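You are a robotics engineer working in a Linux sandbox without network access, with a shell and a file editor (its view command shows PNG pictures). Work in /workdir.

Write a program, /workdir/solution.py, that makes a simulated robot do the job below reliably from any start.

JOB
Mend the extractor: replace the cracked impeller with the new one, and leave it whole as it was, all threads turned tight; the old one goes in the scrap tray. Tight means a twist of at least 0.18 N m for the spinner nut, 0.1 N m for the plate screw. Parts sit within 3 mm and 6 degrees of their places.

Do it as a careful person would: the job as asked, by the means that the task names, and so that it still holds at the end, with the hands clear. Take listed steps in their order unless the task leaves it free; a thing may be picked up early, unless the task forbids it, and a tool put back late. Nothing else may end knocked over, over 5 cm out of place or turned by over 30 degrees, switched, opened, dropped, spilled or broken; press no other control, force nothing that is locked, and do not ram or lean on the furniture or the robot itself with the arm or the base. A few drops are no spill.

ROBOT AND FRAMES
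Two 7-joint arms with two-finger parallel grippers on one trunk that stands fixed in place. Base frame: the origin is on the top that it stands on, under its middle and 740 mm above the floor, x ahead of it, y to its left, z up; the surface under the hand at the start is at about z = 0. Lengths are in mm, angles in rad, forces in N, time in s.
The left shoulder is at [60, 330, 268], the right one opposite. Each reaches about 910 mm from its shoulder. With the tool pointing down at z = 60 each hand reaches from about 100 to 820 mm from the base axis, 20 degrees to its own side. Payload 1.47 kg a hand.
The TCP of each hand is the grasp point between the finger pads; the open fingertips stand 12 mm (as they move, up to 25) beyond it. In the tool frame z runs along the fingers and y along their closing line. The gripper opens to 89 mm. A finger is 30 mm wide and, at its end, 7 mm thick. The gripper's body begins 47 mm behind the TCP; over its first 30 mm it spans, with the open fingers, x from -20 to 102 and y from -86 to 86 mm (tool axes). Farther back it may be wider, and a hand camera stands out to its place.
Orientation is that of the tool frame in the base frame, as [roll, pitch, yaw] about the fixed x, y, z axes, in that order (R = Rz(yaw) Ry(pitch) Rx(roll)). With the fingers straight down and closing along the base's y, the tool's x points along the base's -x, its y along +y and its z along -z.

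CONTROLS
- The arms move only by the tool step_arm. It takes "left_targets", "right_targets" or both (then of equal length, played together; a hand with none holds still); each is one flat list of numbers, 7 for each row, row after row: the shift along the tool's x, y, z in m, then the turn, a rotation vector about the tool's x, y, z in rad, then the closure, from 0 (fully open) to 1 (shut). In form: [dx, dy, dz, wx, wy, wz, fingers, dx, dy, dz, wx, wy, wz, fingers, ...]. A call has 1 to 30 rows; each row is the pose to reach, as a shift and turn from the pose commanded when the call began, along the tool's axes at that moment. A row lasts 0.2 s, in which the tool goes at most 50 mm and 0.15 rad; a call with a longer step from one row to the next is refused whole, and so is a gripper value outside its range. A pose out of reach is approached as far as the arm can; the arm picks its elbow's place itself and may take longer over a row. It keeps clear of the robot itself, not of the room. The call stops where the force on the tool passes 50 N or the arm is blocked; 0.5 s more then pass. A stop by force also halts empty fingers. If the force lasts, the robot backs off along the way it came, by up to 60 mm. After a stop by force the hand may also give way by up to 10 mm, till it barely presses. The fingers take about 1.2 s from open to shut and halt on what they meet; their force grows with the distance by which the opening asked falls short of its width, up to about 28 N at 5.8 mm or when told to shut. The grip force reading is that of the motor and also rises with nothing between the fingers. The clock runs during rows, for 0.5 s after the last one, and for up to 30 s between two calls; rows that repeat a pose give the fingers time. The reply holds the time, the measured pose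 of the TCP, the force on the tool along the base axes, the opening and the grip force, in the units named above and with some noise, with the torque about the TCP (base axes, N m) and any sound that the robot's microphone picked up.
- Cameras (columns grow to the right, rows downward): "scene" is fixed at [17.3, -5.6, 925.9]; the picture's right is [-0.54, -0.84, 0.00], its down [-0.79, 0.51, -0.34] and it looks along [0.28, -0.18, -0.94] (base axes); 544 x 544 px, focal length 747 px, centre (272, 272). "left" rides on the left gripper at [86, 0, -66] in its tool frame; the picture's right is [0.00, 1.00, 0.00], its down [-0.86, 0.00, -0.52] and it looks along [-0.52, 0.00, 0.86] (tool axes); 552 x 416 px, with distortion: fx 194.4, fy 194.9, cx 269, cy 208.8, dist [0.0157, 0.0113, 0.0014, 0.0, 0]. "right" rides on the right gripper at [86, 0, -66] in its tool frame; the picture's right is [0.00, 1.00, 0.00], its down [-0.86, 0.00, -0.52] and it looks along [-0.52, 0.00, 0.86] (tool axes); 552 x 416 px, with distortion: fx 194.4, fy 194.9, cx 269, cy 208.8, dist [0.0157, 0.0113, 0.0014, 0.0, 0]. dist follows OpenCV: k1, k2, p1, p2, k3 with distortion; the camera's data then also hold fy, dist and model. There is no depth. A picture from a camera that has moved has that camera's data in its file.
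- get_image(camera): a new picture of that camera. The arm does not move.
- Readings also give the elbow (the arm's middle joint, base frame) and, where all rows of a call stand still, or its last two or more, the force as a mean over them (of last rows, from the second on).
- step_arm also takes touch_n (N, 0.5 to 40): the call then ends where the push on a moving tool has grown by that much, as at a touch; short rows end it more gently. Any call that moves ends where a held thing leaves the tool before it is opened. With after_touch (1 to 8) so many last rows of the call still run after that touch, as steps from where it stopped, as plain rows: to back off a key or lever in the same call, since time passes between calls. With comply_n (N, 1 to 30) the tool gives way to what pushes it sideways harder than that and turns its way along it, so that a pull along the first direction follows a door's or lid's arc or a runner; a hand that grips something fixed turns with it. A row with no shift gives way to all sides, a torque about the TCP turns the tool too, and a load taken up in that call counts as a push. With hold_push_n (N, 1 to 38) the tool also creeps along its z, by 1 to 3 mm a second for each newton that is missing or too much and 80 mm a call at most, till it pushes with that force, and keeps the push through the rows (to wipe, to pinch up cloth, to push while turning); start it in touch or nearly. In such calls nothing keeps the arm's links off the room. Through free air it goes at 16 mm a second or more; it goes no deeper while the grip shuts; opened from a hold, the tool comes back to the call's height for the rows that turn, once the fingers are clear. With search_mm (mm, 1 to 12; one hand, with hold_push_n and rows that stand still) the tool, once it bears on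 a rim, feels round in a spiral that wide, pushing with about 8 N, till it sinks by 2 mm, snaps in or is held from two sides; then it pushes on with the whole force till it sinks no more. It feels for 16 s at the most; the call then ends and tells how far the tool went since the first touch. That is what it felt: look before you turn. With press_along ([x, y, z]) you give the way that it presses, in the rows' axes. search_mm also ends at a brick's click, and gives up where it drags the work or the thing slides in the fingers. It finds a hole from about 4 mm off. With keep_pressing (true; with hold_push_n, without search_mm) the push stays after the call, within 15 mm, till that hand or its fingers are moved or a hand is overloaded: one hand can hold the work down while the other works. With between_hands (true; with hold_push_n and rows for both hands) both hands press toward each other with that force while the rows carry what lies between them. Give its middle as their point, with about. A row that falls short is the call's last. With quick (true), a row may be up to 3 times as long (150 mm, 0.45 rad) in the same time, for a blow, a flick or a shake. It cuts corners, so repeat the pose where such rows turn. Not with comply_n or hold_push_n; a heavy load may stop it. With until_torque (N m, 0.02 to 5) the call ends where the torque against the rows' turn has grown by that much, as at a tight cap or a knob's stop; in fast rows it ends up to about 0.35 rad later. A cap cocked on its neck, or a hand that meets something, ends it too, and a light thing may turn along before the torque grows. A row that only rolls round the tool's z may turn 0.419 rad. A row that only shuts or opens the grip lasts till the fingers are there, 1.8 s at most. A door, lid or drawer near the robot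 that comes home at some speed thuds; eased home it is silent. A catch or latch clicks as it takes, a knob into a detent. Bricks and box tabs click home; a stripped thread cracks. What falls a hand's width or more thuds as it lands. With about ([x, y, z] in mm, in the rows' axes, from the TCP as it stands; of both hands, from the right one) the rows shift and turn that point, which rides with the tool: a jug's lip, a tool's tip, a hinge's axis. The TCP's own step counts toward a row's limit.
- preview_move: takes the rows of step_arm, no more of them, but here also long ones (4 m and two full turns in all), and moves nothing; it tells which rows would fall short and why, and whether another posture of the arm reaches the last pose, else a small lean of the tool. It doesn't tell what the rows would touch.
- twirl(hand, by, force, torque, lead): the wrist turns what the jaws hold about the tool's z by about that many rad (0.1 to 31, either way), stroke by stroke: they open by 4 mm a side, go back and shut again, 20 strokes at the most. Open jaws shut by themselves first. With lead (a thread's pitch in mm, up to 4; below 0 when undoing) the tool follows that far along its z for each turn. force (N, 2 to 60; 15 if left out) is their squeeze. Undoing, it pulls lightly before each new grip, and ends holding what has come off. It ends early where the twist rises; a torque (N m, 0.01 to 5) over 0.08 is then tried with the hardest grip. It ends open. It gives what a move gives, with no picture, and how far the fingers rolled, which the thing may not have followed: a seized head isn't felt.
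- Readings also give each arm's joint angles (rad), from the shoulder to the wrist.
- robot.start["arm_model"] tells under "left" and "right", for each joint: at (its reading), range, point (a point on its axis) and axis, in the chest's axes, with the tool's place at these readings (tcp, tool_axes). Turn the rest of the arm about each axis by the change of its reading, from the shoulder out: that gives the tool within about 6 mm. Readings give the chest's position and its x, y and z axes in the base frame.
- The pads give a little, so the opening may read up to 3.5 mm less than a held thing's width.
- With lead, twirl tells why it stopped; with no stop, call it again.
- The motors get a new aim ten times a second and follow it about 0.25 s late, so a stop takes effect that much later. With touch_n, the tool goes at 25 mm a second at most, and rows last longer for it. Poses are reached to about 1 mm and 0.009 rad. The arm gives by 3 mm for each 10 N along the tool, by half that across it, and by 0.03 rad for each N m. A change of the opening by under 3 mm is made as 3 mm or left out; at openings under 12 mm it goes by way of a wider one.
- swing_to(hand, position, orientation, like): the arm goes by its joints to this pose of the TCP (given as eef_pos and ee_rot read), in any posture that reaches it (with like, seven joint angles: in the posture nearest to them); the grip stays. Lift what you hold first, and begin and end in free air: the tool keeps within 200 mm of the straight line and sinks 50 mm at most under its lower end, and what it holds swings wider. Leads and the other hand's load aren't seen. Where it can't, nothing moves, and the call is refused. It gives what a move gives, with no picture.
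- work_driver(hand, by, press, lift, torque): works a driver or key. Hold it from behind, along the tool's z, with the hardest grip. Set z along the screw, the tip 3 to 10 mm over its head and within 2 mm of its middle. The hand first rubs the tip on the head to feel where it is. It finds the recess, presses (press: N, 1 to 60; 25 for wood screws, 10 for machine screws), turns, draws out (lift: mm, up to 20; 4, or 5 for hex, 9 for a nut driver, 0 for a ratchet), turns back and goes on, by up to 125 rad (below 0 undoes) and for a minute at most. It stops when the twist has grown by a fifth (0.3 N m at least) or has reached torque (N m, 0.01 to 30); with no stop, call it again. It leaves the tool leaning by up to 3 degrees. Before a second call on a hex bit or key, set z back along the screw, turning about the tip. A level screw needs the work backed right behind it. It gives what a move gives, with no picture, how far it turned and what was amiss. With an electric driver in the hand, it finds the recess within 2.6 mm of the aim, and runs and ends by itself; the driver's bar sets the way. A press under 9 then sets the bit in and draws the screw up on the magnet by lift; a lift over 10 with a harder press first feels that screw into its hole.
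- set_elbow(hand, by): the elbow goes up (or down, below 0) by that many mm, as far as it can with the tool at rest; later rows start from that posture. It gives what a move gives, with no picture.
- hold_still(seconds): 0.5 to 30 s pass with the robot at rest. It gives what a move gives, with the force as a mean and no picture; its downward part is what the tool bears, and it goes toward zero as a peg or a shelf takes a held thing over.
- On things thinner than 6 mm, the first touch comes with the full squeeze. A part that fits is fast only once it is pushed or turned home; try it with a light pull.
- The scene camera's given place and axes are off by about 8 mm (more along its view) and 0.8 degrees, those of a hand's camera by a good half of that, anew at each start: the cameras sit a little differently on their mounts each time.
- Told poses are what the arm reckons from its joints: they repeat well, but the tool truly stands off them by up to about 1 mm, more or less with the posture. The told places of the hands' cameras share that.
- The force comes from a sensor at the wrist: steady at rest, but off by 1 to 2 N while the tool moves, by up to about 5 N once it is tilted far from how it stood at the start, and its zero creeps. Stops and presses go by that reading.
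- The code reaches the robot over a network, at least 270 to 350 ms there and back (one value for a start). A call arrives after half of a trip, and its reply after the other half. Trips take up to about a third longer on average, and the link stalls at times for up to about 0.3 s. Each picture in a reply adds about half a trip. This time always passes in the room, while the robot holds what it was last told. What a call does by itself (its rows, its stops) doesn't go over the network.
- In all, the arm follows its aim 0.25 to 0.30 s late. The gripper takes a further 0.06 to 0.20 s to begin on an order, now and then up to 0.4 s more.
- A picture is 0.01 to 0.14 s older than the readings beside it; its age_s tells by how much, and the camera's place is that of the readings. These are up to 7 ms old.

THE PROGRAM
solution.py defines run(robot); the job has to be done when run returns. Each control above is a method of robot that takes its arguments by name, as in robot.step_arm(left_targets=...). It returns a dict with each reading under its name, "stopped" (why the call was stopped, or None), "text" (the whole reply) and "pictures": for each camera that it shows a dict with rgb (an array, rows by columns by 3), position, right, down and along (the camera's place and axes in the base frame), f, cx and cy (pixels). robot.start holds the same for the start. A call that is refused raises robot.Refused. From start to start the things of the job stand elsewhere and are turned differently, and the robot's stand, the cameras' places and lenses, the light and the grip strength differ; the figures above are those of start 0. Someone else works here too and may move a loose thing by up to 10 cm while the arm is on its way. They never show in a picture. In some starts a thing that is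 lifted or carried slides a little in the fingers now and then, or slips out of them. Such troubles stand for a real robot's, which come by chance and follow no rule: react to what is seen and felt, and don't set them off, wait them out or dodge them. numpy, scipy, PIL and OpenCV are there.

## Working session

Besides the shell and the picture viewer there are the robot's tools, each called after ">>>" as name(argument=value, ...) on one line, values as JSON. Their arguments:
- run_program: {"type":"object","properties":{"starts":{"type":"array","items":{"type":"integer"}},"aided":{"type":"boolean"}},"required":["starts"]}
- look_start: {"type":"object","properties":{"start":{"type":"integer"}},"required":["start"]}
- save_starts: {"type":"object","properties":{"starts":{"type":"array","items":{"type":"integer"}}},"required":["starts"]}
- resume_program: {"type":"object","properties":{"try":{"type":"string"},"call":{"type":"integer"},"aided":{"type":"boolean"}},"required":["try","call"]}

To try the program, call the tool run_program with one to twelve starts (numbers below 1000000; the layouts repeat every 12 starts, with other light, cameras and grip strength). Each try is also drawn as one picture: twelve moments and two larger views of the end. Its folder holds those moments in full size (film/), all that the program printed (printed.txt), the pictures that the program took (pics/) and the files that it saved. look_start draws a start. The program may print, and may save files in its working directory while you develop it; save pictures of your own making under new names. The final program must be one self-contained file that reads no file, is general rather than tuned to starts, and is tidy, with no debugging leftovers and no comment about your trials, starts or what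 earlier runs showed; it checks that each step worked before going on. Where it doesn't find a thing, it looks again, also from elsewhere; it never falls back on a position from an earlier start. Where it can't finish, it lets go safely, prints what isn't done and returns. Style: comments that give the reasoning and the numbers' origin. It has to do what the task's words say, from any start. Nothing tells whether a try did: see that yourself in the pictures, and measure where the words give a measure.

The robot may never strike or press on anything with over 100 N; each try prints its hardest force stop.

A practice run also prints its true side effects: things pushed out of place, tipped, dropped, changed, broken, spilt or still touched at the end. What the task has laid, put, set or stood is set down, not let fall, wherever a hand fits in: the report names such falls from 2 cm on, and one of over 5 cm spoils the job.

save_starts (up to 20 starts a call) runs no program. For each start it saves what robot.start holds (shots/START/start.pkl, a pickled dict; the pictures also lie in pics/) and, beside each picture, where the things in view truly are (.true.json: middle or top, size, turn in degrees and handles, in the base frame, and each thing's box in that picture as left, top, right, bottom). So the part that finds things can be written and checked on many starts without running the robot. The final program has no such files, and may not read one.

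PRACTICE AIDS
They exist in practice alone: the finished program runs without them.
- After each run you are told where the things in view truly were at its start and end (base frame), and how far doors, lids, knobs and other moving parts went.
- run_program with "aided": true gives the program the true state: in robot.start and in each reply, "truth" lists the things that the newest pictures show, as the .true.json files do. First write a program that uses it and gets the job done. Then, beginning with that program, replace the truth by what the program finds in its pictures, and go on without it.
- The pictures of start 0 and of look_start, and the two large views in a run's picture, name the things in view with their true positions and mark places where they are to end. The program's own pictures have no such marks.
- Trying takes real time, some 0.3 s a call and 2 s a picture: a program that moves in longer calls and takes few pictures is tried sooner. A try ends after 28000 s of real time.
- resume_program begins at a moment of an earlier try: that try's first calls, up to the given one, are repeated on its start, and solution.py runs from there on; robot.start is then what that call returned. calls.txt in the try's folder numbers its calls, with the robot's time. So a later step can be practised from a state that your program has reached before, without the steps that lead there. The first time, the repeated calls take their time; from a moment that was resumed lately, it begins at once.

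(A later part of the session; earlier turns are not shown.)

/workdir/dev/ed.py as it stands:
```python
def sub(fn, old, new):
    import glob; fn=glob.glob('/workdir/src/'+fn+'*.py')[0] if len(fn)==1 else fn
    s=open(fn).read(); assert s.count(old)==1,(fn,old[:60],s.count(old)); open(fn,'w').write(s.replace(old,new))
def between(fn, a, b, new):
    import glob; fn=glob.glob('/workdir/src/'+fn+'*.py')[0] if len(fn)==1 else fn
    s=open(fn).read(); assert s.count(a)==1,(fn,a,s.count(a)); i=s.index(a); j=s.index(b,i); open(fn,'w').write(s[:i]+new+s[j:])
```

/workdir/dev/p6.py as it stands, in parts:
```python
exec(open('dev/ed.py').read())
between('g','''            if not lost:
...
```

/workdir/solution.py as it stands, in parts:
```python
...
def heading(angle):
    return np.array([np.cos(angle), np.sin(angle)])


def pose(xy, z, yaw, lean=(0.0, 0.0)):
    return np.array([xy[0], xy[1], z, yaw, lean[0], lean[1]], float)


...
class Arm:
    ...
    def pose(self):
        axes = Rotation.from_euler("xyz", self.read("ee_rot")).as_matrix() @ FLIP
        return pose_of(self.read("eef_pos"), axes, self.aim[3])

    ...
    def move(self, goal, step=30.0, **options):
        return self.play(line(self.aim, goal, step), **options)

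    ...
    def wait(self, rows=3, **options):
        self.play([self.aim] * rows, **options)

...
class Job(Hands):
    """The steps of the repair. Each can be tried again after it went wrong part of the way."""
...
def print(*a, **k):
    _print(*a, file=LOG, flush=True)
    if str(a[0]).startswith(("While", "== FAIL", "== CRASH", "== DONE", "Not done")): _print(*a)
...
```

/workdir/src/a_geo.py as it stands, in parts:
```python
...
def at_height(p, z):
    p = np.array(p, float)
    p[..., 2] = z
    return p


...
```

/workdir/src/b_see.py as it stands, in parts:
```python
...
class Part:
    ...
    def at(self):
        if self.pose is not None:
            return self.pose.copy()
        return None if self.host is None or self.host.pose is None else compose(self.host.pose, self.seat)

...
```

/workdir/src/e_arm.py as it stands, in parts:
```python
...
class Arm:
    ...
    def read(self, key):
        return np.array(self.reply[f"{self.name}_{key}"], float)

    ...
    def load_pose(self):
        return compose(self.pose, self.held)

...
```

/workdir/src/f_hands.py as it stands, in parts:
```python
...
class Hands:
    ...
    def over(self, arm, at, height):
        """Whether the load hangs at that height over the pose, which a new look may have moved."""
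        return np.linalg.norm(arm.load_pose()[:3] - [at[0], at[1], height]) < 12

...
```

>>> run_program(starts=[60,61,62,63,64,65,66,67,68,69,70,71], aided=true)

```text
start 60: the program ran to its end; ended at 167 s after 86 calls; force stops 0; side effects: xf driver is still touched; picture: runs/036_start60/film.png
truly, at the start (base frame, mm): fan housing middle [237.0, -176.0, 31.0], turned -102.0 degrees; new impeller middle [190.0, 25.0, 17.0], turned -106.0 degrees; inlet plate middle [220.0, -173.0, 59.0], turned -102.0 degrees; spinner nut middle [220.0, -173.0, 52.0], turned -102.0 degrees; plate screw middle [233.0, -113.0, 51.0], turned -102.0 degrees; fan grille middle [220.0, -173.0, 73.0], turned -102.0 degrees; cracked impeller middle [220.0, -173.0, 29.0], turned -102.0 degrees; scrap tray top [234.0, -389.0, 4.0], turned -109.0 degrees; fan leaflet middle [525.0, -156.0, 133.0], turned -93.0 degrees; scrap tray middle [234.0, -389.0, 15.0], turned -109.0 degrees; screwdriver stand middle [53.0, -524.0, 43.0], turned -121.0 degrees
truly, at the end (base frame, mm): fan housing middle [237.0, -174.0, 31.0], turned -102.0 degrees; new impeller middle [190.0, 25.0, 17.0], turned -106.0 degrees; inlet plate middle [220.0, -171.0, 59.0], turned -102.0 degrees; spinner nut middle [220.0, -171.0, 52.0], turned -102.0 degrees; plate screw middle [233.0, -111.0, 51.0], turned -102.0 degrees; plate screw middle [208.0, -230.0, 51.0], turned -102.0 degrees; fan grille middle [321.0, 160.0, 16.0], turned -33.0 degrees; cracked impeller middle [220.0, -171.0, 29.0], turned -102.0 degrees; scrap tray top [234.0, -389.0, 4.0], turned -109.0 degrees; cross screwdriver middle [206.0, -237.0, 180.0], turned -104.0 degrees; scrap tray middle [234.0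, -389.0, 15.0], turned -109.0 degrees; fan leaflet middle [525.0, -156.0, 133.0], turned -93.0 degrees; screwdriver stand middle [53.0, -524.0, 43.0], turned -120.0 degrees
== CRASH
expr>
    if not any(self.turn_screw(arm, k, undo) for _ in range(5)):
               ~~~~~~~~~~~~~~~^^^^^^^^^^^^^^
  File "solution.py", line 1485, in turn_screw
    if self.over(arm, spot(), CARRY):
       ~~~~~~~~~^^^^^^^^^^^^^^^^^^^^
  File "solution.py", line 1072, in over
    return np.linalg.norm((arm.load_pose() - at_height(at, height))[:3]) < 12
                           ~~~~~~~~~~~~~~~~^~~~~~~~~~~~~~~~~~~~~~~
ValueError: operands could not be broadcast together with shapes (6,) (3,)

start 61: the program ran to its end; ended at 177 s after 85 calls; force stops 0; side effects: xf driver is still touched; picture: runs/036_start61/film.png
truly, at the start (base frame, mm): fan housing middle [175.0, -135.0, 31.0], turned -29.0 degrees; new impeller middle [182.0, 126.0, 17.0], turned -155.0 degrees; inlet plate middle [167.0, -150.0, 59.0], turned -29.0 degrees; plate screw middle [220.0, -180.0, 51.0], turned -29.0 degrees; fan grille middle [167.0, -150.0, 73.0], turned -29.0 degrees; cracked impeller middle [167.0, -150.0, 29.0], turned -29.0 degrees; scrap tray top [322.0, -402.0, 4.0], turned -68.0 degrees; fan leaflet middle [492.0, -60.0, 133.0], turned -77.0 degrees; scrap tray middle [322.0, -402.0, 15.0], turned -68.0 degrees; screwdriver stand middle [111.0, -503.0, 43.0], turned -85.0 degrees
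truly, at the end (base frame, mm): fan housing middle [175.0, -136.0, 31.0], turned -31.0 degrees; new impeller middle [182.0, 126.0, 17.0], turned -155.0 degrees; inlet plate middle [166.0, -151.0, 59.0], turned -31.0 degrees; spinner nut middle [166.0, -151.0, 52.0], turned -31.0 degrees; plate screw middle [114.0, -120.0, 51.0], turned -31.0 degrees; plate screw middle [219.0, -182.0, 51.0], turned -31.0 degrees; fan grille middle [440.0, -600.0, 16.0], turned -64.0 degrees; cracked impeller middle [166.0, -151.0, 29.0], turned -31.0 degrees; scrap tray top [322.0, -402.0, 4.0], turned -68.0 degrees; cross screwdriver middle [219.0, -185.0, 181.0], turned -103.0 degrees; fan leaflet middle [492.0, -60.0, 133.0], turned -77.0 degrees; scrap tray middle [322.0, -402.0, 15.0], turned -68.0 degrees; screwdriver stand middle [111.0, -503.0, 43.0], turned -85.0 degrees
== CRASH
expr>
    if not any(self.turn_screw(arm, k, undo) for _ in range(5)):
               ~~~~~~~~~~~~~~~^^^^^^^^^^^^^^
  File "solution.py", line 1485, in turn_screw
    if self.over(arm, spot(), CARRY):
       ~~~~~~~~~^^^^^^^^^^^^^^^^^^^^
  File "solution.py", line 1072, in over
    return np.linalg.norm((arm.load_pose() - at_height(at, height))[:3]) < 12
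                           ~~~~~~~~~~~~~~~~^~~~~~~~~~~~~~~~~~~~~~~
ValueError: operands could not be broadcast together with shapes (6,) (3,)

start 62: the program ran to its end; ended at 160 s after 84 calls; force stops 0; side effects: xf driver is still touched; picture: runs/036_start62/film.png
truly, at the start (base frame, mm): fan housing middle [193.0, -96.0, 31.0], turned -77.0 degrees; new impeller middle [158.0, 90.0, 17.0], turned -149.0 degrees; inlet plate middle [176.0, -100.0, 59.0], turned -77.0 degrees; spinner nut middle [176.0, -100.0, 52.0], turned -77.0 degrees; plate screw middle [190.0, -160.0, 51.0], turned -77.0 degrees; fan grille middle [176.0, -100.0, 73.0], turned -77.0 degrees; cracked impeller middle [176.0, -100.0, 29.0], turned -77.0 degrees; scrap tray top [313.0, -310.0, 4.0], turned -108.0 degrees; fan leaflet middle [460.0, 16.0, 133.0], turned -94.0 degrees; cross screwdriver middle [114.0, -427.0, 114.0], turned -94.0 degrees; scrap tray middle [313.0, -310.0, 15.0], turned -108.0 degrees
truly, at the end (base frame, mm): fan housing middle [193.0, -95.0, 31.0], turned -77.0 degrees; new impeller middle [158.0, 90.0, 17.0], turned -149.0 degrees; inlet plate middle [176.0, -99.0, 59.0], turned -77.0 degrees; spinner nut middle [176.0, -99.0, 52.0], turned -77.0 degrees; plate screw middle [162.0, -39.0, 51.0], turned -77.0 degrees; plate screw middle [190.0, -158.0, 51.0], turned -77.0 degrees; fan grille middle [280.0, 339.0, 16.0], turned 31.0 degrees; cracked impeller middle [176.0, -99.0, 29.0], turned -77.0 degrees; cross screwdriver middle [189.0, -163.0, 180.0], turned -92.0 degrees; scrap tray middle [313.0, -310.0, 15.0], turned -108.0 degrees; fan leaflet middle [460.0, 16.0, 133.0], turned -94.0 degrees; screwdriver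 stand middle [87.0, -457.0, 43.0], turned -89.0 degrees
== CRASH
expr>
    if not any(self.turn_screw(arm, k, undo) for _ in range(5)):
               ~~~~~~~~~~~~~~~^^^^^^^^^^^^^^
  File "solution.py", line 1485, in turn_screw
    if self.over(arm, spot(), CARRY):
       ~~~~~~~~~^^^^^^^^^^^^^^^^^^^^
  File "solution.py", line 1072, in over
    return np.linalg.norm((arm.load_pose() - at_height(at, height))[:3]) < 12
                           ~~~~~~~~~~~~~~~~^~~~~~~~~~~~~~~~~~~~~~~
ValueError: operands could not be broadcast together with shapes (6,) (3,)

start 63: the program ran to its end; ended at 192 s after 94 calls; force stops 0; side effects: xf driver is still touched; picture: runs/036_start63/film.png
truly, at the start (base frame, mm): fan housing middle [184.0, -141.0, 31.0], turned -97.0 degrees; new impeller middle [214.0, 71.0, 17.0], turned 61.0 degrees; inlet plate middle [167.0, -139.0, 59.0], turned -97.0 degrees; spinner nut middle [167.0, -139.0, 52.0], turned -97.0 degrees; fan grille middle [167.0, -139.0, 73.0], turned -97.0 degrees; cracked impeller middle [167.0, -139.0, 29.0], turned -97.0 degrees; scrap tray top [239.0, -436.0, 4.0], turned -75.0 degrees; fan leaflet middle [496.0, -272.0, 133.0], turned -79.0 degrees; scrap tray middle [239.0, -436.0, 15.0], turned -75.0 degrees; screwdriver stand middle [51.0, -499.0, 43.0], turned -61.0 degrees
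truly, at the end (base frame, mm): fan housing middle [184.0, -143.0, 31.0], turned -97.0 degrees; new impeller middle [214.0, 71.0, 17.0], turned 61.0 degrees; inlet plate middle [167.0, -141.0, 59.0], turned -97.0 degrees; spinner nut middle [167.0, -141.0, 52.0], turned -97.0 degrees; plate screw middle [175.0, -80.0, 51.0], turned -97.0 degrees; plate screw middle [159.0, -201.0, 51.0], turned -97.0 degrees; fan grille middle [401.0, 79.0, 16.0], turned -101.0 degrees; cracked impeller middle [167.0, -141.0, 29.0], turned -97.0 degrees; scrap tray top [239.0, -436.0, 4.0], turned -75.0 degrees; cross screwdriver middle [160.0, -204.0, 180.0], turned -93.0 degrees; scrap tray middle [239.0, -436.0, 15.0], turned -75.0 degrees; fan leaflet middle [496.0, -272.0, 133.0], turned -79.0 degrees; screwdriver stand middle [51.0, -499.0, 43.0], turned -61.0 degrees
While undoing the plate screws: right hand: a pose was out of reach.
== CRASH
expr>
    if not any(self.turn_screw(arm, k, undo) for _ in range(5)):
               ~~~~~~~~~~~~~~~^^^^^^^^^^^^^^
  File "solution.py", line 1485, in turn_screw
    if self.over(arm, spot(), CARRY):
       ~~~~~~~~~^^^^^^^^^^^^^^^^^^^^
  File "solution.py", line 1072, in over
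    return np.linalg.norm((arm.load_pose() - at_height(at, height))[:3]) < 12
                           ~~~~~~~~~~~~~~~~^~~~~~~~~~~~~~~~~~~~~~~
ValueError: operands could not be broadcast together with shapes (6,) (3,)

start 64: the program ran to its end; ended at 165 s after 86 calls; force stops 0; side effects: xf driver is still touched; picture: runs/036_start64/film.png
truly, at the start (base frame, mm): fan housing middle [241.0, -50.0, 31.0], turned 51.0 degrees; new impeller middle [10.0, -165.0, 17.0], turned -151.0 degrees; inlet plate middle [255.0, -61.0, 59.0], turned 51.0 degrees; spinner nut middle [255.0, -61.0, 52.0], turned 51.0 degrees; plate screw middle [293.0, -13.0, 51.0], turned 51.0 degrees; fan grille middle [255.0, -61.0, 73.0], turned 51.0 degrees; cracked impeller middle [255.0, -61.0, 29.0], turned 51.0 degrees; scrap tray top [126.0, 174.0, 4.0], turned 95.0 degrees; cross screwdriver middle [292.0, 350.0, 114.0], turned 117.0 degrees; screwdriver stand middle [299.0, 389.0, 43.0], turned 122.0 degrees; scrap tray middle [126.0, 174.0, 15.0], turned 95.0 degrees
truly, at the end (base frame, mm): fan housing middle [242.0, -51.0, 31.0], turned 51.0 degrees; new impeller middle [10.0, -165.0, 17.0], turned -151.0 degrees; inlet plate middle [255.0, -62.0, 59.0], turned 51.0 degrees; spinner nut middle [255.0, -62.0, 52.0], turned 51.0 degrees; plate screw middle [217.0, -110.0, 51.0], turned 52.0 degrees; plate screw middle [293.0, -14.0, 51.0], turned 52.0 degrees; fan grille middle [279.0, -300.0, 16.0], turned 8.0 degrees; cracked impeller middle [255.0, -62.0, 29.0], turned 51.0 degrees; scrap tray top [126.0, 174.0, 4.0], turned 95.0 degrees; cross screwdriver middle [293.0, -17.0, 180.0], turned -105.0 degrees; scrap tray middle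 [126.0, 174.0, 15.0], turned 95.0 degrees
== CRASH
expr>
    if not any(self.turn_screw(arm, k, undo) for _ in range(5)):
               ~~~~~~~~~~~~~~~^^^^^^^^^^^^^^
  File "solution.py", line 1485, in turn_screw
    if self.over(arm, spot(), CARRY):
       ~~~~~~~~~^^^^^^^^^^^^^^^^^^^^
  File "solution.py", line 1072, in over
    return np.linalg.norm((arm.load_pose() - at_height(at, height))[:3]) < 12
                           ~~~~~~~~~~~~~~~~^~~~~~~~~~~~~~~~~~~~~~~
ValueError: operands could not be broadcast together with shapes (6,) (3,)

start 65: the program ran to its end; ended at 152 s after 84 calls; force stops 0; side effects: xf driver is still touched; picture: runs/036_start65/film.png
truly, at the start (base frame, mm): fan housing middle [230.0, -57.0, 31.0], turned -110.0 degrees; new impeller middle [121.0, 131.0, 17.0], turned 90.0 degrees; inlet plate middle [214.0, -51.0, 59.0], turned -110.0 degrees; spinner nut middle [214.0, -51.0, 52.0], turned -110.0 degrees; fan grille middle [214.0, -51.0, 73.0], turned -110.0 degrees; cracked impeller middle [214.0, -51.0, 29.0], turned -110.0 degrees; scrap tray top [241.0, -305.0, 4.0], turned -89.0 degrees; cross screwdriver middle [196.0, -435.0, 114.0], turned -89.0 degrees; fan leaflet middle [483.0, -150.0, 133.0], turned -94.0 degrees; scrap tray middle [241.0, -305.0, 15.0], turned -89.0 degrees; screwdriver stand middle [172.0, -467.0, 43.0], turned -84.0 degrees
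truly, at the end (base frame, mm): fan housing middle [230.0, -56.0, 31.0], turned -110.0 degrees; new impeller middle [121.0, 131.0, 17.0], turned 90.0 degrees; inlet plate middle [214.0, -50.0, 59.0], turned -110.0 degrees; spinner nut middle [214.0, -50.0, 52.0], turned -110.0 degrees; plate screw middle [235.0, 7.0, 51.0], turned -110.0 degrees; plate screw middle [193.0, -107.0, 51.0], turned -110.0 degrees; fan grille middle [299.0, 179.0, 16.0], turned -61.0 degrees; cracked impeller middle [214.0, -50.0, 29.0], turned -110.0 degrees; scrap tray top [241.0, -305.0, 4.0], turned -89.0 degrees; cross screwdriver middle [190.0, -110.0, 181.0], turned -161.0 degrees; scrap tray middle [241.0, -305.0, 15.0], turned -89.0 degrees; fan leaflet middle [483.0, -150.0, 133.0], turned -94.0 degrees; screwdriver stand middle [172.0, -467.0, 43.0], turned -84.0 degrees
== CRASH
expr>
    if not any(self.turn_screw(arm, k, undo) for _ in range(5)):
               ~~~~~~~~~~~~~~~^^^^^^^^^^^^^^
  File "solution.py", line 1485, in turn_screw
    if self.over(arm, spot(), CARRY):
       ~~~~~~~~~^^^^^^^^^^^^^^^^^^^^
  File "solution.py", line 1072, in over
    return np.linalg.norm((arm.load_pose() - at_height(at, height))[:3]) < 12
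                           ~~~~~~~~~~~~~~~~^~~~~~~~~~~~~~~~~~~~~~~
ValueError: operands could not be broadcast together with shapes (6,) (3,)

start 66: the program ran to its end; ended at 168 s after 83 calls; force stops 0; side effects: xf driver is still touched; picture: runs/036_start66/film.png
truly, at the start (base frame, mm): fan housing middle [185.0, -31.0, 31.0], turned -36.0 degrees; new impeller middle [210.0, 236.0, 17.0], turned -102.0 degrees; inlet plate middle [175.0, -45.0, 59.0], turned -36.0 degrees; fan grille middle [175.0, -45.0, 73.0], turned -36.0 degrees; cracked impeller middle [175.0, -45.0, 29.0], turned -36.0 degrees; scrap tray top [270.0, -271.0, 4.0], turned -83.0 degrees; fan leaflet middle [495.0, -136.0, 133.0], turned -89.0 degrees; cross screwdriver middle [198.0, -421.0, 114.0], turned -98.0 degrees; scrap tray middle [270.0, -271.0, 15.0], turned -83.0 degrees
truly, at the end (base frame, mm): fan housing middle [186.0, -33.0, 31.0], turned -36.0 degrees; new impeller middle [210.0, 236.0, 17.0], turned -102.0 degrees; inlet plate middle [175.0, -46.0, 59.0], turned -36.0 degrees; spinner nut middle [175.0, -46.0, 52.0], turned -36.0 degrees; plate screw middle [126.0, -10.0, 51.0], turned -36.0 degrees; plate screw middle [224.0, -83.0, 51.0], turned -36.0 degrees; fan grille middle [360.0, 200.0, 16.0], turned -91.0 degrees; cracked impeller middle [175.0, -46.0, 29.0], turned -36.0 degrees; scrap tray top [270.0, -271.0, 4.0], turned -83.0 degrees; cross screwdriver middle [220.0, -81.0, 179.0], turned -168.0 degrees; scrap tray middle [270.0, -271.0, 15.0], turned -83.0 degrees; fan leaflet middle [495.0, -136.0, 133.0], turned -89.0 degrees; screwdriver stand middle [170.0, -449.0, 43.0], turned -93.0 degrees
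== CRASH
expr>
    if not any(self.turn_screw(arm, k, undo) for _ in range(5)):
               ~~~~~~~~~~~~~~~^^^^^^^^^^^^^^
  File "solution.py", line 1485, in turn_screw
    if self.over(arm, spot(), CARRY):
       ~~~~~~~~~^^^^^^^^^^^^^^^^^^^^
  File "solution.py", line 1072, in over
    return np.linalg.norm((arm.load_pose() - at_height(at, height))[:3]) < 12
                           ~~~~~~~~~~~~~~~~^~~~~~~~~~~~~~~~~~~~~~~
ValueError: operands could not be broadcast together with shapes (6,) (3,)

start 67: the program ran to its end; ended at 200 s after 91 calls; force stops 0; side effects: xf driver is still touched; picture: runs/036_start67/film.png
truly, at the start (base frame, mm): fan housing middle [85.0, 158.0, 31.0], turned -96.0 degrees; new impeller middle [265.0, 260.0, 17.0], turned -82.0 degrees; inlet plate middle [67.0, 160.0, 59.0], turned -96.0 degrees; spinner nut middle [67.0, 160.0, 52.0], turned -96.0 degrees; fan grille middle [67.0, 160.0, 73.0], turned -96.0 degrees; cracked impeller middle [67.0, 160.0, 29.0], turned -96.0 degrees; fan leaflet middle [486.0, 38.0, 133.0], turned -94.0 degrees; scrap tray middle [276.0, -66.0, 15.0], turned -104.0 degrees
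truly, at the end (base frame, mm): fan housing middle [183.0, 119.0, 31.0], turned -96.0 degrees; new impeller middle [265.0, 260.0, 17.0], turned -82.0 degrees; inlet plate middle [166.0, 121.0, 59.0], turned -96.0 degrees; spinner nut middle [166.0, 121.0, 52.0], turned -96.0 degrees; plate screw middle [172.0, 181.0, 51.0], turned -96.0 degrees; plate screw middle [159.0, 60.0, 51.0], turned -96.0 degrees; fan grille middle [261.0, 440.0, 16.0], turned 0.0 degrees; cracked impeller middle [166.0, 121.0, 29.0], turned -96.0 degrees; scrap tray top [276.0, -66.0, 4.0], turned -104.0 degrees; cross screwdriver middle [157.0, 55.0, 180.0], turned -126.0 degrees; scrap tray middle [276.0, -66.0, 15.0], turned -104.0 degrees; screwdriver stand middle [54.0, -147.0, 43.0], turned -52.0 degrees; fan leaflet middle [486.0, 38.0, 133.0], turned -94.0 degrees
== CRASH
expr>
    if not any(self.turn_screw(arm, k, undo) for _ in range(5)):
               ~~~~~~~~~~~~~~~^^^^^^^^^^^^^^
  File "solution.py", line 1485, in turn_screw
    if self.over(arm, spot(), CARRY):
       ~~~~~~~~~^^^^^^^^^^^^^^^^^^^^
  File "solution.py", line 1072, in over
    return np.linalg.norm((arm.load_pose() - at_height(at, height))[:3]) < 12
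                           ~~~~~~~~~~~~~~~~^~~~~~~~~~~~~~~~~~~~~~~
ValueError: operands could not be broadcast together with shapes (6,) (3,)

start 68: the program ran to its end; ended at 170 s after 85 calls; force stops 0; side effects: xf driver is still touched; picture: runs/036_start68/film.png
truly, at the start (base frame, mm): fan housing middle [204.0, -123.0, 31.0], turned -44.0 degrees; new impeller middle [289.0, 82.0, 17.0], turned 147.0 degrees; inlet plate middle [192.0, -135.0, 59.0], turned -44.0 degrees; spinner nut middle [192.0, -135.0, 52.0], turned -44.0 degrees; plate screw middle [235.0, -178.0, 51.0], turned -44.0 degrees; fan grille middle [192.0, -135.0, 73.0], turned -44.0 degrees; cracked impeller middle [192.0, -135.0, 29.0], turned -44.0 degrees; scrap tray top [233.0, -438.0, 4.0], turned -102.0 degrees; fan leaflet middle [504.0, -170.0, 133.0], turned -93.0 degrees; scrap tray middle [233.0, -438.0, 15.0], turned -102.0 degrees; cross screwdriver middle [44.0, -508.0, 114.0], turned -84.0 degrees
truly, at the end (base frame, mm): fan housing middle [203.0, -124.0, 31.0], turned -45.0 degrees; new impeller middle [289.0, 82.0, 17.0], turned 147.0 degrees; inlet plate middle [191.0, -136.0, 59.0], turned -45.0 degrees; spinner nut middle [191.0, -136.0, 52.0], turned -45.0 degrees; plate screw middle [148.0, -93.0, 51.0], turned -45.0 degrees; plate screw middle [234.0, -179.0, 51.0], turned -45.0 degrees; fan grille middle [140.0, 140.0, 16.0], turned -100.0 degrees; cracked impeller middle [191.0, -136.0, 29.0], turned -45.0 degrees; scrap tray top [233.0, -438.0, 4.0], turned -102.0 degrees; cross screwdriver middle [236.0, -182.0, 180.0], turned -104.0 degrees; fan leaflet middle [504.0, -170.0, 133.0], turned -93.0 degrees; scrap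 tray middle [233.0, -438.0, 15.0], turned -102.0 degrees
== CRASH
expr>
    if not any(self.turn_screw(arm, k, undo) for _ in range(5)):
               ~~~~~~~~~~~~~~~^^^^^^^^^^^^^^
  File "solution.py", line 1485, in turn_screw
    if self.over(arm, spot(), CARRY):
       ~~~~~~~~~^^^^^^^^^^^^^^^^^^^^
  File "solution.py", line 1072, in over
    return np.linalg.norm((arm.load_pose() - at_height(at, height))[:3]) < 12
                           ~~~~~~~~~~~~~~~~^~~~~~~~~~~~~~~~~~~~~~~
ValueError: operands could not be broadcast together with shapes (6,) (3,)

start 69: the program ran to its end; ended at 166 s after 84 calls; force stops 0; side effects: xf driver is still touched; picture: runs/036_start69/film.png
truly, at the start (base frame, mm): fan housing middle [191.0, 111.0, 31.0], turned -97.0 degrees; new impeller middle [216.0, 406.0, 17.0], turned -167.0 degrees; inlet plate middle [174.0, 113.0, 59.0], turned -97.0 degrees; spinner nut middle [174.0, 113.0, 52.0], turned -97.0 degrees; plate screw middle [166.0, 53.0, 51.0], turned -97.0 degrees; fan grille middle [174.0, 113.0, 73.0], turned -97.0 degrees; cracked impeller middle [174.0, 113.0, 29.0], turned -97.0 degrees; scrap tray top [246.0, -119.0, 4.0], turned -90.0 degrees; fan leaflet middle [472.0, 102.0, 133.0], turned -99.0 degrees; scrap tray middle [246.0, -119.0, 15.0], turned -90.0 degrees; cross screwdriver middle [133.0, -106.0, 114.0], turned -97.0 degrees; screwdriver stand middle [105.0, -134.0, 43.0], turned -92.0 degrees
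truly, at the end (base frame, mm): fan housing middle [190.0, 112.0, 31.0], turned -97.0 degrees; new impeller middle [216.0, 406.0, 17.0], turned -167.0 degrees; inlet plate middle [173.0, 115.0, 59.0], turned -97.0 degrees; spinner nut middle [173.0, 115.0, 52.0], turned -97.0 degrees; plate screw middle [181.0, 175.0, 51.0], turned -97.0 degrees; plate screw middle [165.0, 54.0, 51.0], turned -97.0 degrees; fan grille middle [401.0, 461.0, 16.0], turned 21.0 degrees; cracked impeller middle [173.0, 115.0, 29.0], turned -97.0 degrees; scrap tray top [246.0, -119.0, 4.0], turned -90.0 degrees; cross screwdriver middle [167.0, 56.0, 180.0], turned 58.0 degrees; screwdriver stand middle [105.0, -134.0, 43.0], turned -92.0 degrees; scrap tray middle [246.0, -119.0, 15.0], turned -90.0 degrees; fan leaflet middle [472.0, 102.0, 133.0], turned -99.0 degrees
== CRASH
expr>
    if not any(self.turn_screw(arm, k, undo) for _ in range(5)):
               ~~~~~~~~~~~~~~~^^^^^^^^^^^^^^
  File "solution.py", line 1485, in turn_screw
    if self.over(arm, spot(), CARRY):
       ~~~~~~~~~^^^^^^^^^^^^^^^^^^^^
  File "solution.py", line 1072, in over
    return np.linalg.norm((arm.load_pose() - at_height(at, height))[:3]) < 12
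                           ~~~~~~~~~~~~~~~~^~~~~~~~~~~~~~~~~~~~~~~
ValueError: operands could not be broadcast together with shapes (6,) (3,)

start 70: the program ran to its end; ended at 116 s after 64 calls; force stops 0; side effects: xf driver is still touched; picture: runs/036_start70/film.png
truly, at the start (base frame, mm): fan housing middle [89.0, -154.0, 31.0], turned -87.0 degrees; new impeller middle [133.0, 2.0, 17.0], turned 165.0 degrees; inlet plate middle [72.0, -155.0, 59.0], turned -87.0 degrees; fan grille middle [72.0, -155.0, 73.0], turned -87.0 degrees; cracked impeller middle [72.0, -155.0, 29.0], turned -87.0 degrees; scrap tray top [227.0, -358.0, 4.0], turned -82.0 degrees; fan leaflet middle [437.0, -250.0, 133.0], turned -85.0 degrees; scrap tray middle [227.0, -358.0, 15.0], turned -82.0 degrees; screwdriver stand middle [43.0, -494.0, 43.0], turned -90.0 degrees
truly, at the end (base frame, mm): fan housing middle [89.0, -154.0, 31.0], turned -87.0 degrees; new impeller middle [133.0, 2.0, 17.0], turned 165.0 degrees; inlet plate middle [72.0, -155.0, 59.0], turned -87.0 degrees; plate screw middle [69.0, -94.0, 51.0], turned -87.0 degrees; plate screw middle [75.0, -216.0, 51.0], turned -87.0 degrees; fan grille middle [72.0, -155.0, 73.0], turned -87.0 degrees; cracked impeller middle [72.0, -155.0, 29.0], turned -87.0 degrees; scrap tray top [227.0, -358.0, 4.0], turned -82.0 degrees; scrap tray middle [227.0, -358.0, 15.0], turned -82.0 degrees; fan leaflet middle [437.0, -250.0, 133.0], turned -85.0 degrees; screwdriver stand middle [40.0, -495.0, 43.0], turned -91.0 degrees
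While taking off the grille: right hand: stopped in row 1 (right hand): the arm was blocked (upper arm on something outside); the commanded pose is now the measured one.
While freeing the hands: right hand: stopped in row 3 (right hand): the arm was blocked (upper arm on something outside); the commanded pose is now the measured one.
While freeing the hands: right hand: stopped in row 2 (right hand): the arm was blocked (upper arm on something outside); the commanded pose is now the measured one.
While freeing the hands: right hand: stopped in row 2 (right hand): the arm was blocked (upper arm on something outside); the commanded pose is now the measured one.
== FAILED taking off the grille

start 71: the program ran to its end; ended at 166 s after 83 calls; force stops 0; side effects: xf driver is still touched; picture: runs/036_start71/film.png
truly, at the start (base frame, mm): fan housing middle [231.0, -185.0, 31.0], turned -87.0 degrees; new impeller middle [176.0, 11.0, 17.0], turned 114.0 degrees; inlet plate middle [214.0, -186.0, 59.0], turned -87.0 degrees; spinner nut middle [214.0, -186.0, 52.0], turned -87.0 degrees; fan grille middle [214.0, -186.0, 73.0], turned -87.0 degrees; cracked impeller middle [214.0, -186.0, 29.0], turned -87.0 degrees; scrap tray top [271.0, -408.0, 4.0], turned -91.0 degrees; fan leaflet middle [497.0, -119.0, 133.0], turned -84.0 degrees; scrap tray middle [271.0, -408.0, 15.0], turned -91.0 degrees; screwdriver stand middle [98.0, -518.0, 43.0], turned -82.0 degrees
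truly, at the end (base frame, mm): fan housing middle [231.0, -186.0, 31.0], turned -87.0 degrees; new impeller middle [176.0, 11.0, 17.0], turned 114.0 degrees; inlet plate middle [214.0, -187.0, 59.0], turned -87.0 degrees; spinner nut middle [214.0, -187.0, 52.0], turned -87.0 degrees; plate screw middle [211.0, -126.0, 51.0], turned -87.0 degrees; plate screw middle [217.0, -248.0, 51.0], turned -87.0 degrees; fan grille middle [219.0, 180.0, 16.0], turned -108.0 degrees; cracked impeller middle [214.0, -187.0, 29.0], turned -87.0 degrees; scrap tray top [271.0, -408.0, 4.0], turned -91.0 degrees; cross screwdriver middle [216.0, -252.0, 181.0], turned -109.0 degrees; scrap tray middle [271.0, -408.0, 15.0], turned -91.0 degrees; fan leaflet middle [497.0, -119.0, 133.0], turned -84.0 degrees; screwdriver stand middle [98.0, -518.0, 43.0], turned -82.0 degrees
== CRASH
expr>
    if not any(self.turn_screw(arm, k, undo) for _ in range(5)):
               ~~~~~~~~~~~~~~~^^^^^^^^^^^^^^
  File "solution.py", line 1485, in turn_screw
    if self.over(arm, spot(), CARRY):
       ~~~~~~~~~^^^^^^^^^^^^^^^^^^^^
  File "solution.py", line 1072, in over
    return np.linalg.norm((arm.load_pose() - at_height(at, height))[:3]) < 12
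                           ~~~~~~~~~~~~~~~~^~~~~~~~~~~~~~~~~~~~~~~
ValueError: operands could not be broadcast together with shapes (6,) (3,)
```

```bash
cd /workdir; python3 - <<'EOF'
exec(open('dev/ed.py').read())
sub('f','np.linalg.norm((arm.load_pose() - at_height(at, height))[:3]) < 12','np.linalg.norm(arm.load_pose()[:3] - [at[0], at[1], height]) < 12')
EOF
sed -n '/STEP 2/,/CRASH/p' runs/036_start63/log.txt | cut -c1-200; echo; sed -n '/STEP 1/,$p' runs/036_start70/log.txt | cut -c1-200; tail -12 runs/036_start70/calls.txt | cut -c1-300
```

```text
== STEP 2 undoing the plate screws at call 72 cpu 20
  #75 t153 r travel n32  (55.1 -459.0 250.0 y-60.9 l0.1,-0.0) F[0.3 0.2 0.3] Mz0.00 w55.2  
      screws [([175.0, -80.0, 51.0], [42.0, 60.0], 0), ([159.0, -201.0, 51.0], [42.0, 60.0], 0)]
    search stand (51.8 -498.0 0.0 y116.9 l0.0,0.0) 0.60
    fit[16] stand x1 (51.8 -498.8 0.0 y-60.9 l0.0,0.0) share 0.85 moved 6.5 err [0.84 0.2 ] dyaw 0.1 true z [0.0, 85.0] tilt 0
    fit[16] stand x1 (51.8 -498.8 0.0 y-60.9 l0.0,0.0) share 0.85 moved 0.8 err [0.84 0.2 ] dyaw 0.1 true z [0.0, 85.0] tilt 0
  #77 t156 r align n3  (60.7 -457.5 250.3 y-60.9 l0.1,-0.0) F[ 0.4 -0.1  0.2] Mz-0.01 w55.2  
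  #78 t157 r align n3  (60.2 -456.6 250.8 y-60.9 l0.1,-0.0) F[ 0.4 -0.1  0.2] Mz0.00 w55.2  
  #79 t160 r fetch n14 t5 (60.3 -456.4 202.1 y-60.9 l0.1,-0.0) F[0.1 0.  0.1] Mz-0.01 w55.2  
While undoing the plate screws: right hand: a pose was out of reach.
  #80 t162 l free_hands n1  (299.4 330.0 387.4 y-25.9 l0.2,-0.1) F[ 0.2 -0.2  0. ] Mz-0.01 w0.0  
  #81 t163 r free_hands n1  (60.2 -456.4 202.2 y-60.9 l0.1,-0.0) F[0.1 0.  0.3] Mz0.00 w55.2  
  #83 t168 r travel n19  (299.5 -329.4 389.6 y25.8 l0.1,-0.0) F[0.  0.1 0.1] Mz0.00 w55.2  
  #85 t173 r travel n18  (59.7 -456.0 251.3 y-61.0 l4.1,-7.7) F[ 0.3 -0.3  0.2] Mz0.01 w55.2  
      screws [([175.0, -80.0, 51.0], [42.0, 60.0], 0), ([159.0, -201.0, 51.0], [42.0, 60.0], 0)]
    search stand (51.8 -498.8 0.0 y116.9 l0.0,0.0) 0.63
    fit[17] stand x1 (51.5 -498.3 0.0 y-60.7 l0.0,0.0) share 0.85 moved 0.6 err [0.47 0.69] dyaw 0.3 true z [0.0, 85.0] tilt 0
    fit[17] stand x1 (51.5 -498.3 0.0 y-60.7 l0.0,0.0) share 0.85 moved 0.6 err [0.47 0.69] dyaw 0.3 true z [0.0, 85.0] tilt 0
  #87 t175 r align n3  (59.3 -456.5 252.0 y-61.0 l4.1,-7.7) F[0.  0.1 0.3] Mz0.00 w55.2  
  #88 t178 r fetch n14 t5 (59.3 -456.3 185.8 y-61.0 l4.0,-7.7) F[0.2 0.1 0.4] Mz0.00 w55.2  
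  #89 t180 r grip n1  (59.3 -456.3 185.8 y-60.6 l4.2,-7.6) F[0.4 0.3 0.9] Mz0.00 w31.6  
  #90 t183 r lift n10 t7 (59.2 -456.0 209.5 y-60.6 l4.2,-7.6) F[ 0.2 -0.1 -0.4] Mz-0.01 w31.6  
  #91 t185 r lift n6  (59.1 -455.6 274.1 y-60.6 l4.1,-7.5) F[ 0.3  0.  -0.5] Mz0.00 w31.6  
  #93 t191 r travel n22  (159.6 -198.8 251.0 y-82.2 l1.2,-8.4) F[ 0.4  0.  -0.4] Mz0.00 w31.6  
      screws [([175.0, -80.0, 51.0], [42.0, 60.0], 0), ([159.0, -201.0, 51.0], [42.0, 60.0], 0)]
    search housing (166.6 -140.9 0.0 y82.5 l0.0,0.0) 0.48
    fit[18] housing x1 (166.9 -139.9 0.0 y262.9 l0.0,0.0) share 1.00 moved 1.5 err [-0.25  1.07] dyaw -0.1 true z [0.0, 62.0] tilt 0
    fit[18] housing x1 (166.9 -139.9 0.0 y262.9 l0.0,0.0) share 1.00 moved 1.1 err [-0.25  1.07] dyaw -0.1 true z [0.0, 62.0] tilt 0
== CRASH

== STEP 1 taking off the grille at call 43 cpu 15
  #45 t93 l travel n22  (299.9 329.9 389.8 y-25.8 l-0.1,-0.2) F[-0.2  0.   0.1] Mz-0.01 w88.8  
  #47 t96 r travel n12  (71.7 -154.8 166.2 y92.7 l0.1,0.2) F[ 0.2 -0.3  0.3] Mz-0.02 w61.9  
    search grille (72.0 -156.5 57.7 y3.4 l0.0,0.0) 0.68
    fit[13] grille x1 (71.7 -155.3 57.7 y272.8 l0.0,0.0) share 0.91 moved 1.4 err [-0.3  -0.29] dyaw -0.2 true z [58.0, 89.0] tilt 0
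    fit[13] grille x1 (71.7 -155.3 57.7 y272.8 l0.0,0.0) share 0.91 moved 1.2 err [-0.3  -0.29] dyaw -0.2 true z [58.0, 89.0] tilt 0
  #49 t99 r align n3  (72.1 -154.9 167.0 y92.7 l0.1,0.2) F[0.1 0.  0. ] Mz-0.02 w61.9  
  #50 t100 r align n3  (71.6 -155.3 166.7 y93.2 l0.1,0.1) F[ 0.2 -0.2  0.1] Mz-0.01 w61.9  
  #51 t102 r fetch n14 t5 (71.7 -156.8 165.5 y93.1 l0.2,0.4) F[ 0.2 -0.2  0. ] Mz-0.01 w61.9 row 1 (right hand): the arm was blocked (upper arm on something  
While taking off the grille: right hand: stopped in row 1 (right hand): the arm was blocked (upper arm on something outside); the commanded pose is now the measured one.
  #52 t103 l free_hands n1  (299.9 330.1 389.7 y-25.9 l-0.1,-0.2) F[-0.1  0.   0.2] Mz0.00 w88.8  
  #53 t104 r free_hands n1  (71.8 -157.1 165.1 y93.1 l0.2,0.5) F[ 0.3 -0.3  0.2] Mz-0.01 w61.9  
  #54 t107 r free_hands n7  (71.3 -157.3 231.8 y93.1 l0.3,0.2) F[ 0.1 -0.2  0.2] Mz-0.01 w61.9  
  #56 t108 r travel n11  (87.5 -168.2 242.6 y88.7 l0.2,0.2) F[ 0.3 -0.3  0.6] Mz0.00 w61.9 row 3 (right hand): the arm was blocked (upper arm on something  
While freeing the hands: right hand: stopped in row 3 (right hand): the arm was blocked (upper arm on something outside); the commanded pose is now the measured one.
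  #57 t109 l free_hands n1  (299.9 330.2 389.7 y-25.9 l-0.1,-0.2) F[-0.1  0.   0.1] Mz-0.01 w88.8  
  #58 t110 r free_hands n1  (87.4 -168.2 242.7 y88.7 l0.2,0.3) F[ 0.1 -0.4  0.2] Mz-0.01 w61.9  
  #60 t112 r travel n10  (90.3 -171.6 244.2 y87.8 l0.1,0.7) F[ 0.2 -0.1  0.2] Mz-0.01 w61.9 row 2 (right hand): the arm was blocked (upper arm on something  
While freeing the hands: right hand: stopped in row 2 (right hand): the arm was blocked (upper arm on something outside); the commanded pose is now the measured one.
  #61 t113 l free_hands n1  (299.9 330.2 389.7 y-25.9 l-0.1,-0.2) F[-0.2 -0.2  0.3] Mz-0.01 w88.8  
  #62 t114 r free_hands n1  (90.1 -171.6 244.0 y87.8 l0.1,0.7) F[ 0.2 -0.1  0.2] Mz-0.01 w61.9  
  #64 t116 r travel n10  (93.4 -174.7 244.6 y87.1 l-0.2,1.3) F[ 0.3 -0.1  0. ] Mz0.00 w61.9 row 2 (right hand): the arm was blocked (upper arm on something  
While freeing the hands: right hand: stopped in row 2 (right hand): the arm was blocked (upper arm on something outside); the commanded pose is now the measured one.
== FAILED taking off the grille
53 104.3 s step_arm
54 106.6 s step_arm
55 106.9 s preview_move
56 108.2 s step_arm
57 109.3 s step_arm
58 110.3 s step_arm
59 110.7 s preview_move
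60 111.8 s step_arm
61 112.9 s step_arm
62 114.0 s step_arm
63 114.3 s preview_move
64 115.5 s step_arm
```

View /workdir/runs/036_start70/film.png

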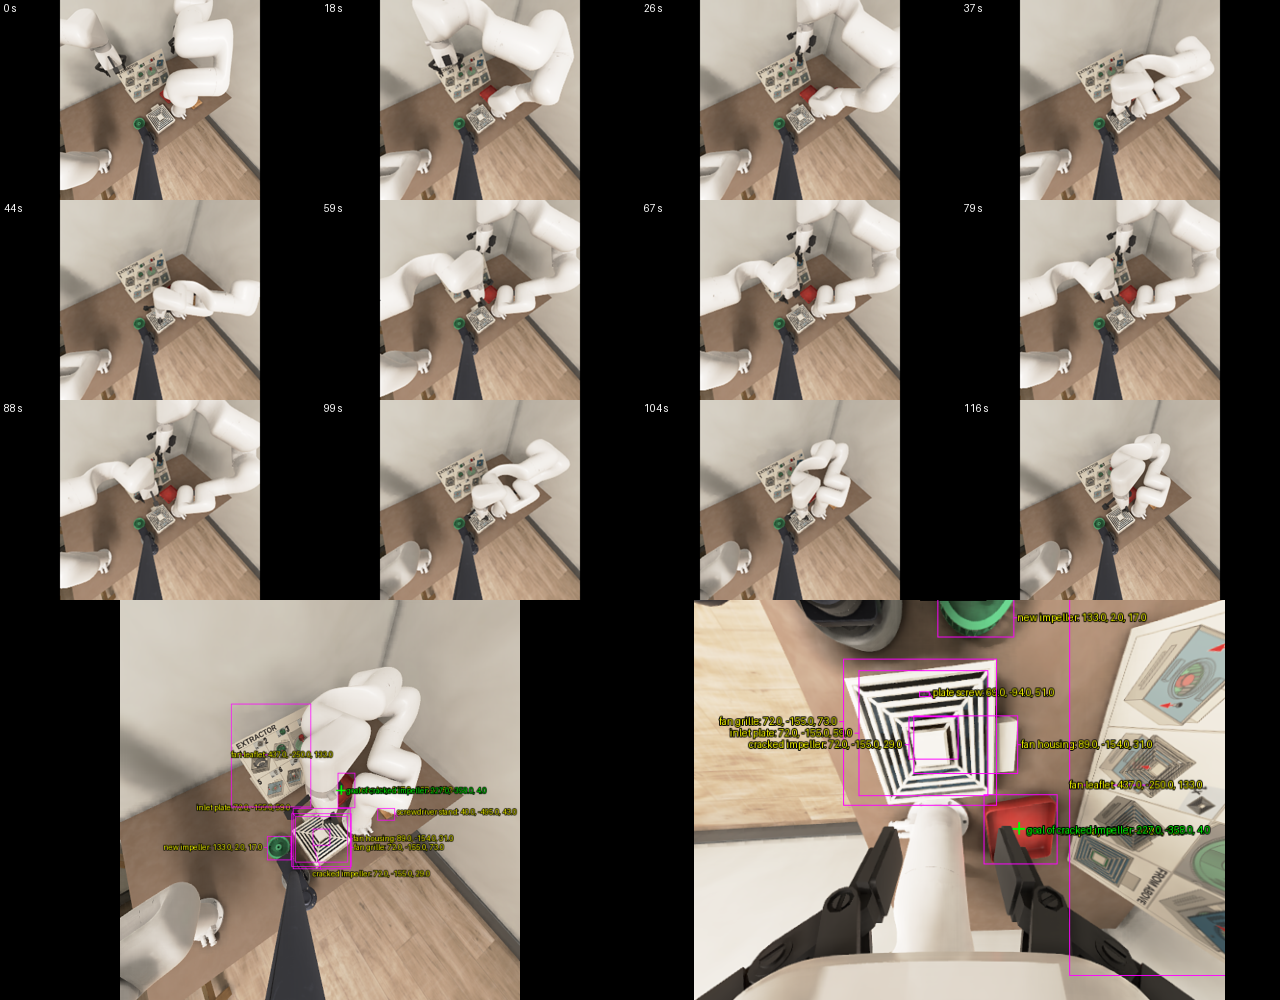

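```bash
cd /workdir; sed -n '/STEP 1/,/STEP 2/p' runs/035_start58/log.txt | grep "#" | cut -c1-150; cat src/*.py > solution.py; cat >> solution.py <<'EOF'

def run(robot):
    np.set_printoptions(precision=2, suppress=True, linewidth=220)
    job = Job(robot); a = job.arms[1]; a.opening = 62
    def show(t): print(t, a.pose[:3], np.degrees(a.pose[3:]), "J", np.degrees(a.read("joint angles")).round(), "elbow", a.read("elbow"), a.reply["stopped"])
    show("start")
    m = robot.start["arm_model"]["right"]; print({k: np.round(v, 2).tolist() for k, v in m.items() if k != "tool_axes"})
    def go(p, **o):
        try: a.move(p, **o); a.wait(2)
        except Trouble as e: print(e)
        show("go")
    h = a.aim.copy()
    a.wait(3); show("wait"); a.wait(6); show("wait")
    try:
        a.reply = robot.set_elbow(hand="right", by=200); show("elbow"); print(a.reply["text"][:300])
    except robot.Refused as e: print(e)
    a.aim = a.pose
    for lean in (0.15, 0.3):
        p = pose(h, 166, h[3], lean * heading(h[3])); go(p); go(at_height(p, 125), step=5); go(p)
    go(pose((150, -150), 200, h[3] - 0.5))
    for r in (260, 230, 200, 185):
        for z in (200, 130):
            go(pose(a.shoulder[:2] + r * heading(1.0), z, 1.0))
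EOF
```

```text
  #42 t77 l travel n16  (300.7 330.1 390.5 y-25.7 l-0.0,-0.0) F[-0.5 -0.1 -0.1] Mz0.00 w88.8  
  #44 t80 r travel n12  (72.7 -156.0 168.7 y93.2 l-0.7,11.5) F[-0.1 -0.1  0. ] Mz0.00 w62.1  
  #46 t83 r align n3  (72.1 -154.2 168.8 y93.1 l-0.7,11.5) F[ 0.4 -0.1 -0.1] Mz-0.02 w62.1  
  #47 t85 r align n3  (72.1 -154.3 169.3 y92.6 l-0.6,11.5) F[0.3 0.1 0. ] Mz-0.01 w62.1  
  #48 t86 r align n3  (71.9 -155.4 168.9 y92.6 l-0.6,11.5) F[-0.1  0.5  0. ] Mz0.00 w62.1  
  #49 t90 r fetch n14 t5 (71.7 -154.9 103.3 y92.6 l-0.6,11.5) F[0.1 0.5 0.4] Mz-0.01 w62.1  
  #50 t92 r grip n1  (71.9 -155.0 103.4 y92.7 l-0.8,11.5) F[ 0.6 -0.8  0.5] Mz-0.10 w42.0  
  #51 t96 r slide_fan n13  (131.4 -155.6 103.2 y92.7 l-0.6,11.6) F[-2.5 -1.5 -0.5] Mz0.04 w42.0  
  #52 t97 r grip n1  (131.6 -155.5 103.1 y92.7 l-0.5,11.6) F[-0.3  0.3 -0.3] Mz0.00 w62.4  
  #53 t99 r release n5  (131.8 -156.0 169.2 y92.7 l-0.6,11.3) F[-0.2  0.2 -0.4] Mz0.00 w62.4  
```

>>> resume_program(try="036_start70", call=47)

```text
start 70: the program crashed; ended at 97 s after 0 calls; force stops 0; side effects: none; picture: runs/037_start70/film.png
truly, at the start (base frame, mm): fan housing middle [89.0, -154.0, 31.0], turned -87.0 degrees; new impeller middle [133.0, 2.0, 17.0], turned 165.0 degrees; inlet plate middle [72.0, -155.0, 59.0], turned -87.0 degrees; fan grille middle [72.0, -155.0, 73.0], turned -87.0 degrees; cracked impeller middle [72.0, -155.0, 29.0], turned -87.0 degrees; scrap tray top [227.0, -358.0, 4.0], turned -82.0 degrees; fan leaflet middle [437.0, -250.0, 133.0], turned -85.0 degrees; scrap tray middle [227.0, -358.0, 15.0], turned -82.0 degrees; screwdriver stand middle [43.0, -494.0, 43.0], turned -90.0 degrees
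truly, at the end (base frame, mm): fan housing middle [89.0, -154.0, 31.0], turned -87.0 degrees; new impeller middle [133.0, 2.0, 17.0], turned 165.0 degrees; inlet plate middle [72.0, -155.0, 59.0], turned -87.0 degrees; spinner nut middle [72.0, -155.0, 52.0], turned -87.0 degrees; plate screw middle [69.0, -94.0, 51.0], turned -87.0 degrees; plate screw middle [75.0, -216.0, 51.0], turned -87.0 degrees; fan grille middle [72.0, -155.0, 73.0], turned -87.0 degrees; cracked impeller middle [72.0, -155.0, 29.0], turned -87.0 degrees; scrap tray top [227.0, -358.0, 4.0], turned -82.0 degrees; scrap tray middle [227.0, -358.0, 15.0], turned -82.0 degrees; cross screwdriver middle [70.0, -464.0, 114.0], turned -94.0 degrees; fan leaflet middle [437.0, -250.0, 133.0], turned -85.0 degrees
start [  71.8 -155.   166.3] [92.7   0.08  0.18] J [ 83. -68.   3. 173.   3.  75. -10.] elbow [  25.9 -577.9  428. ] None
Traceback (most recent call last):
  File "solution.py", line 1763, in run
    m = robot.start["arm_model"]["right"]; print({k: np.round(v, 2).tolist() for k, v in m.items() if k != "tool_axes"})
                                                     ~~~~~~~~^^^^^^
numpy._core._exceptions._UFuncOutputCastingError: Cannot cast ufunc 'multiply' output from dtype('float64') to dtype('bool') with casting rule 'same_kind'
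```

```bash
cd /workdir; sed -i 's/print({k: np.round(v, 2).tolist() for k, v in m.items() if k != "tool_axes"})/print({k: np.round(np.array(v, float), 2).tolist() for k, v in m.items() if k in ("at", "range", "point", "axis")})/' solution.py
```

```text
(no output)
```

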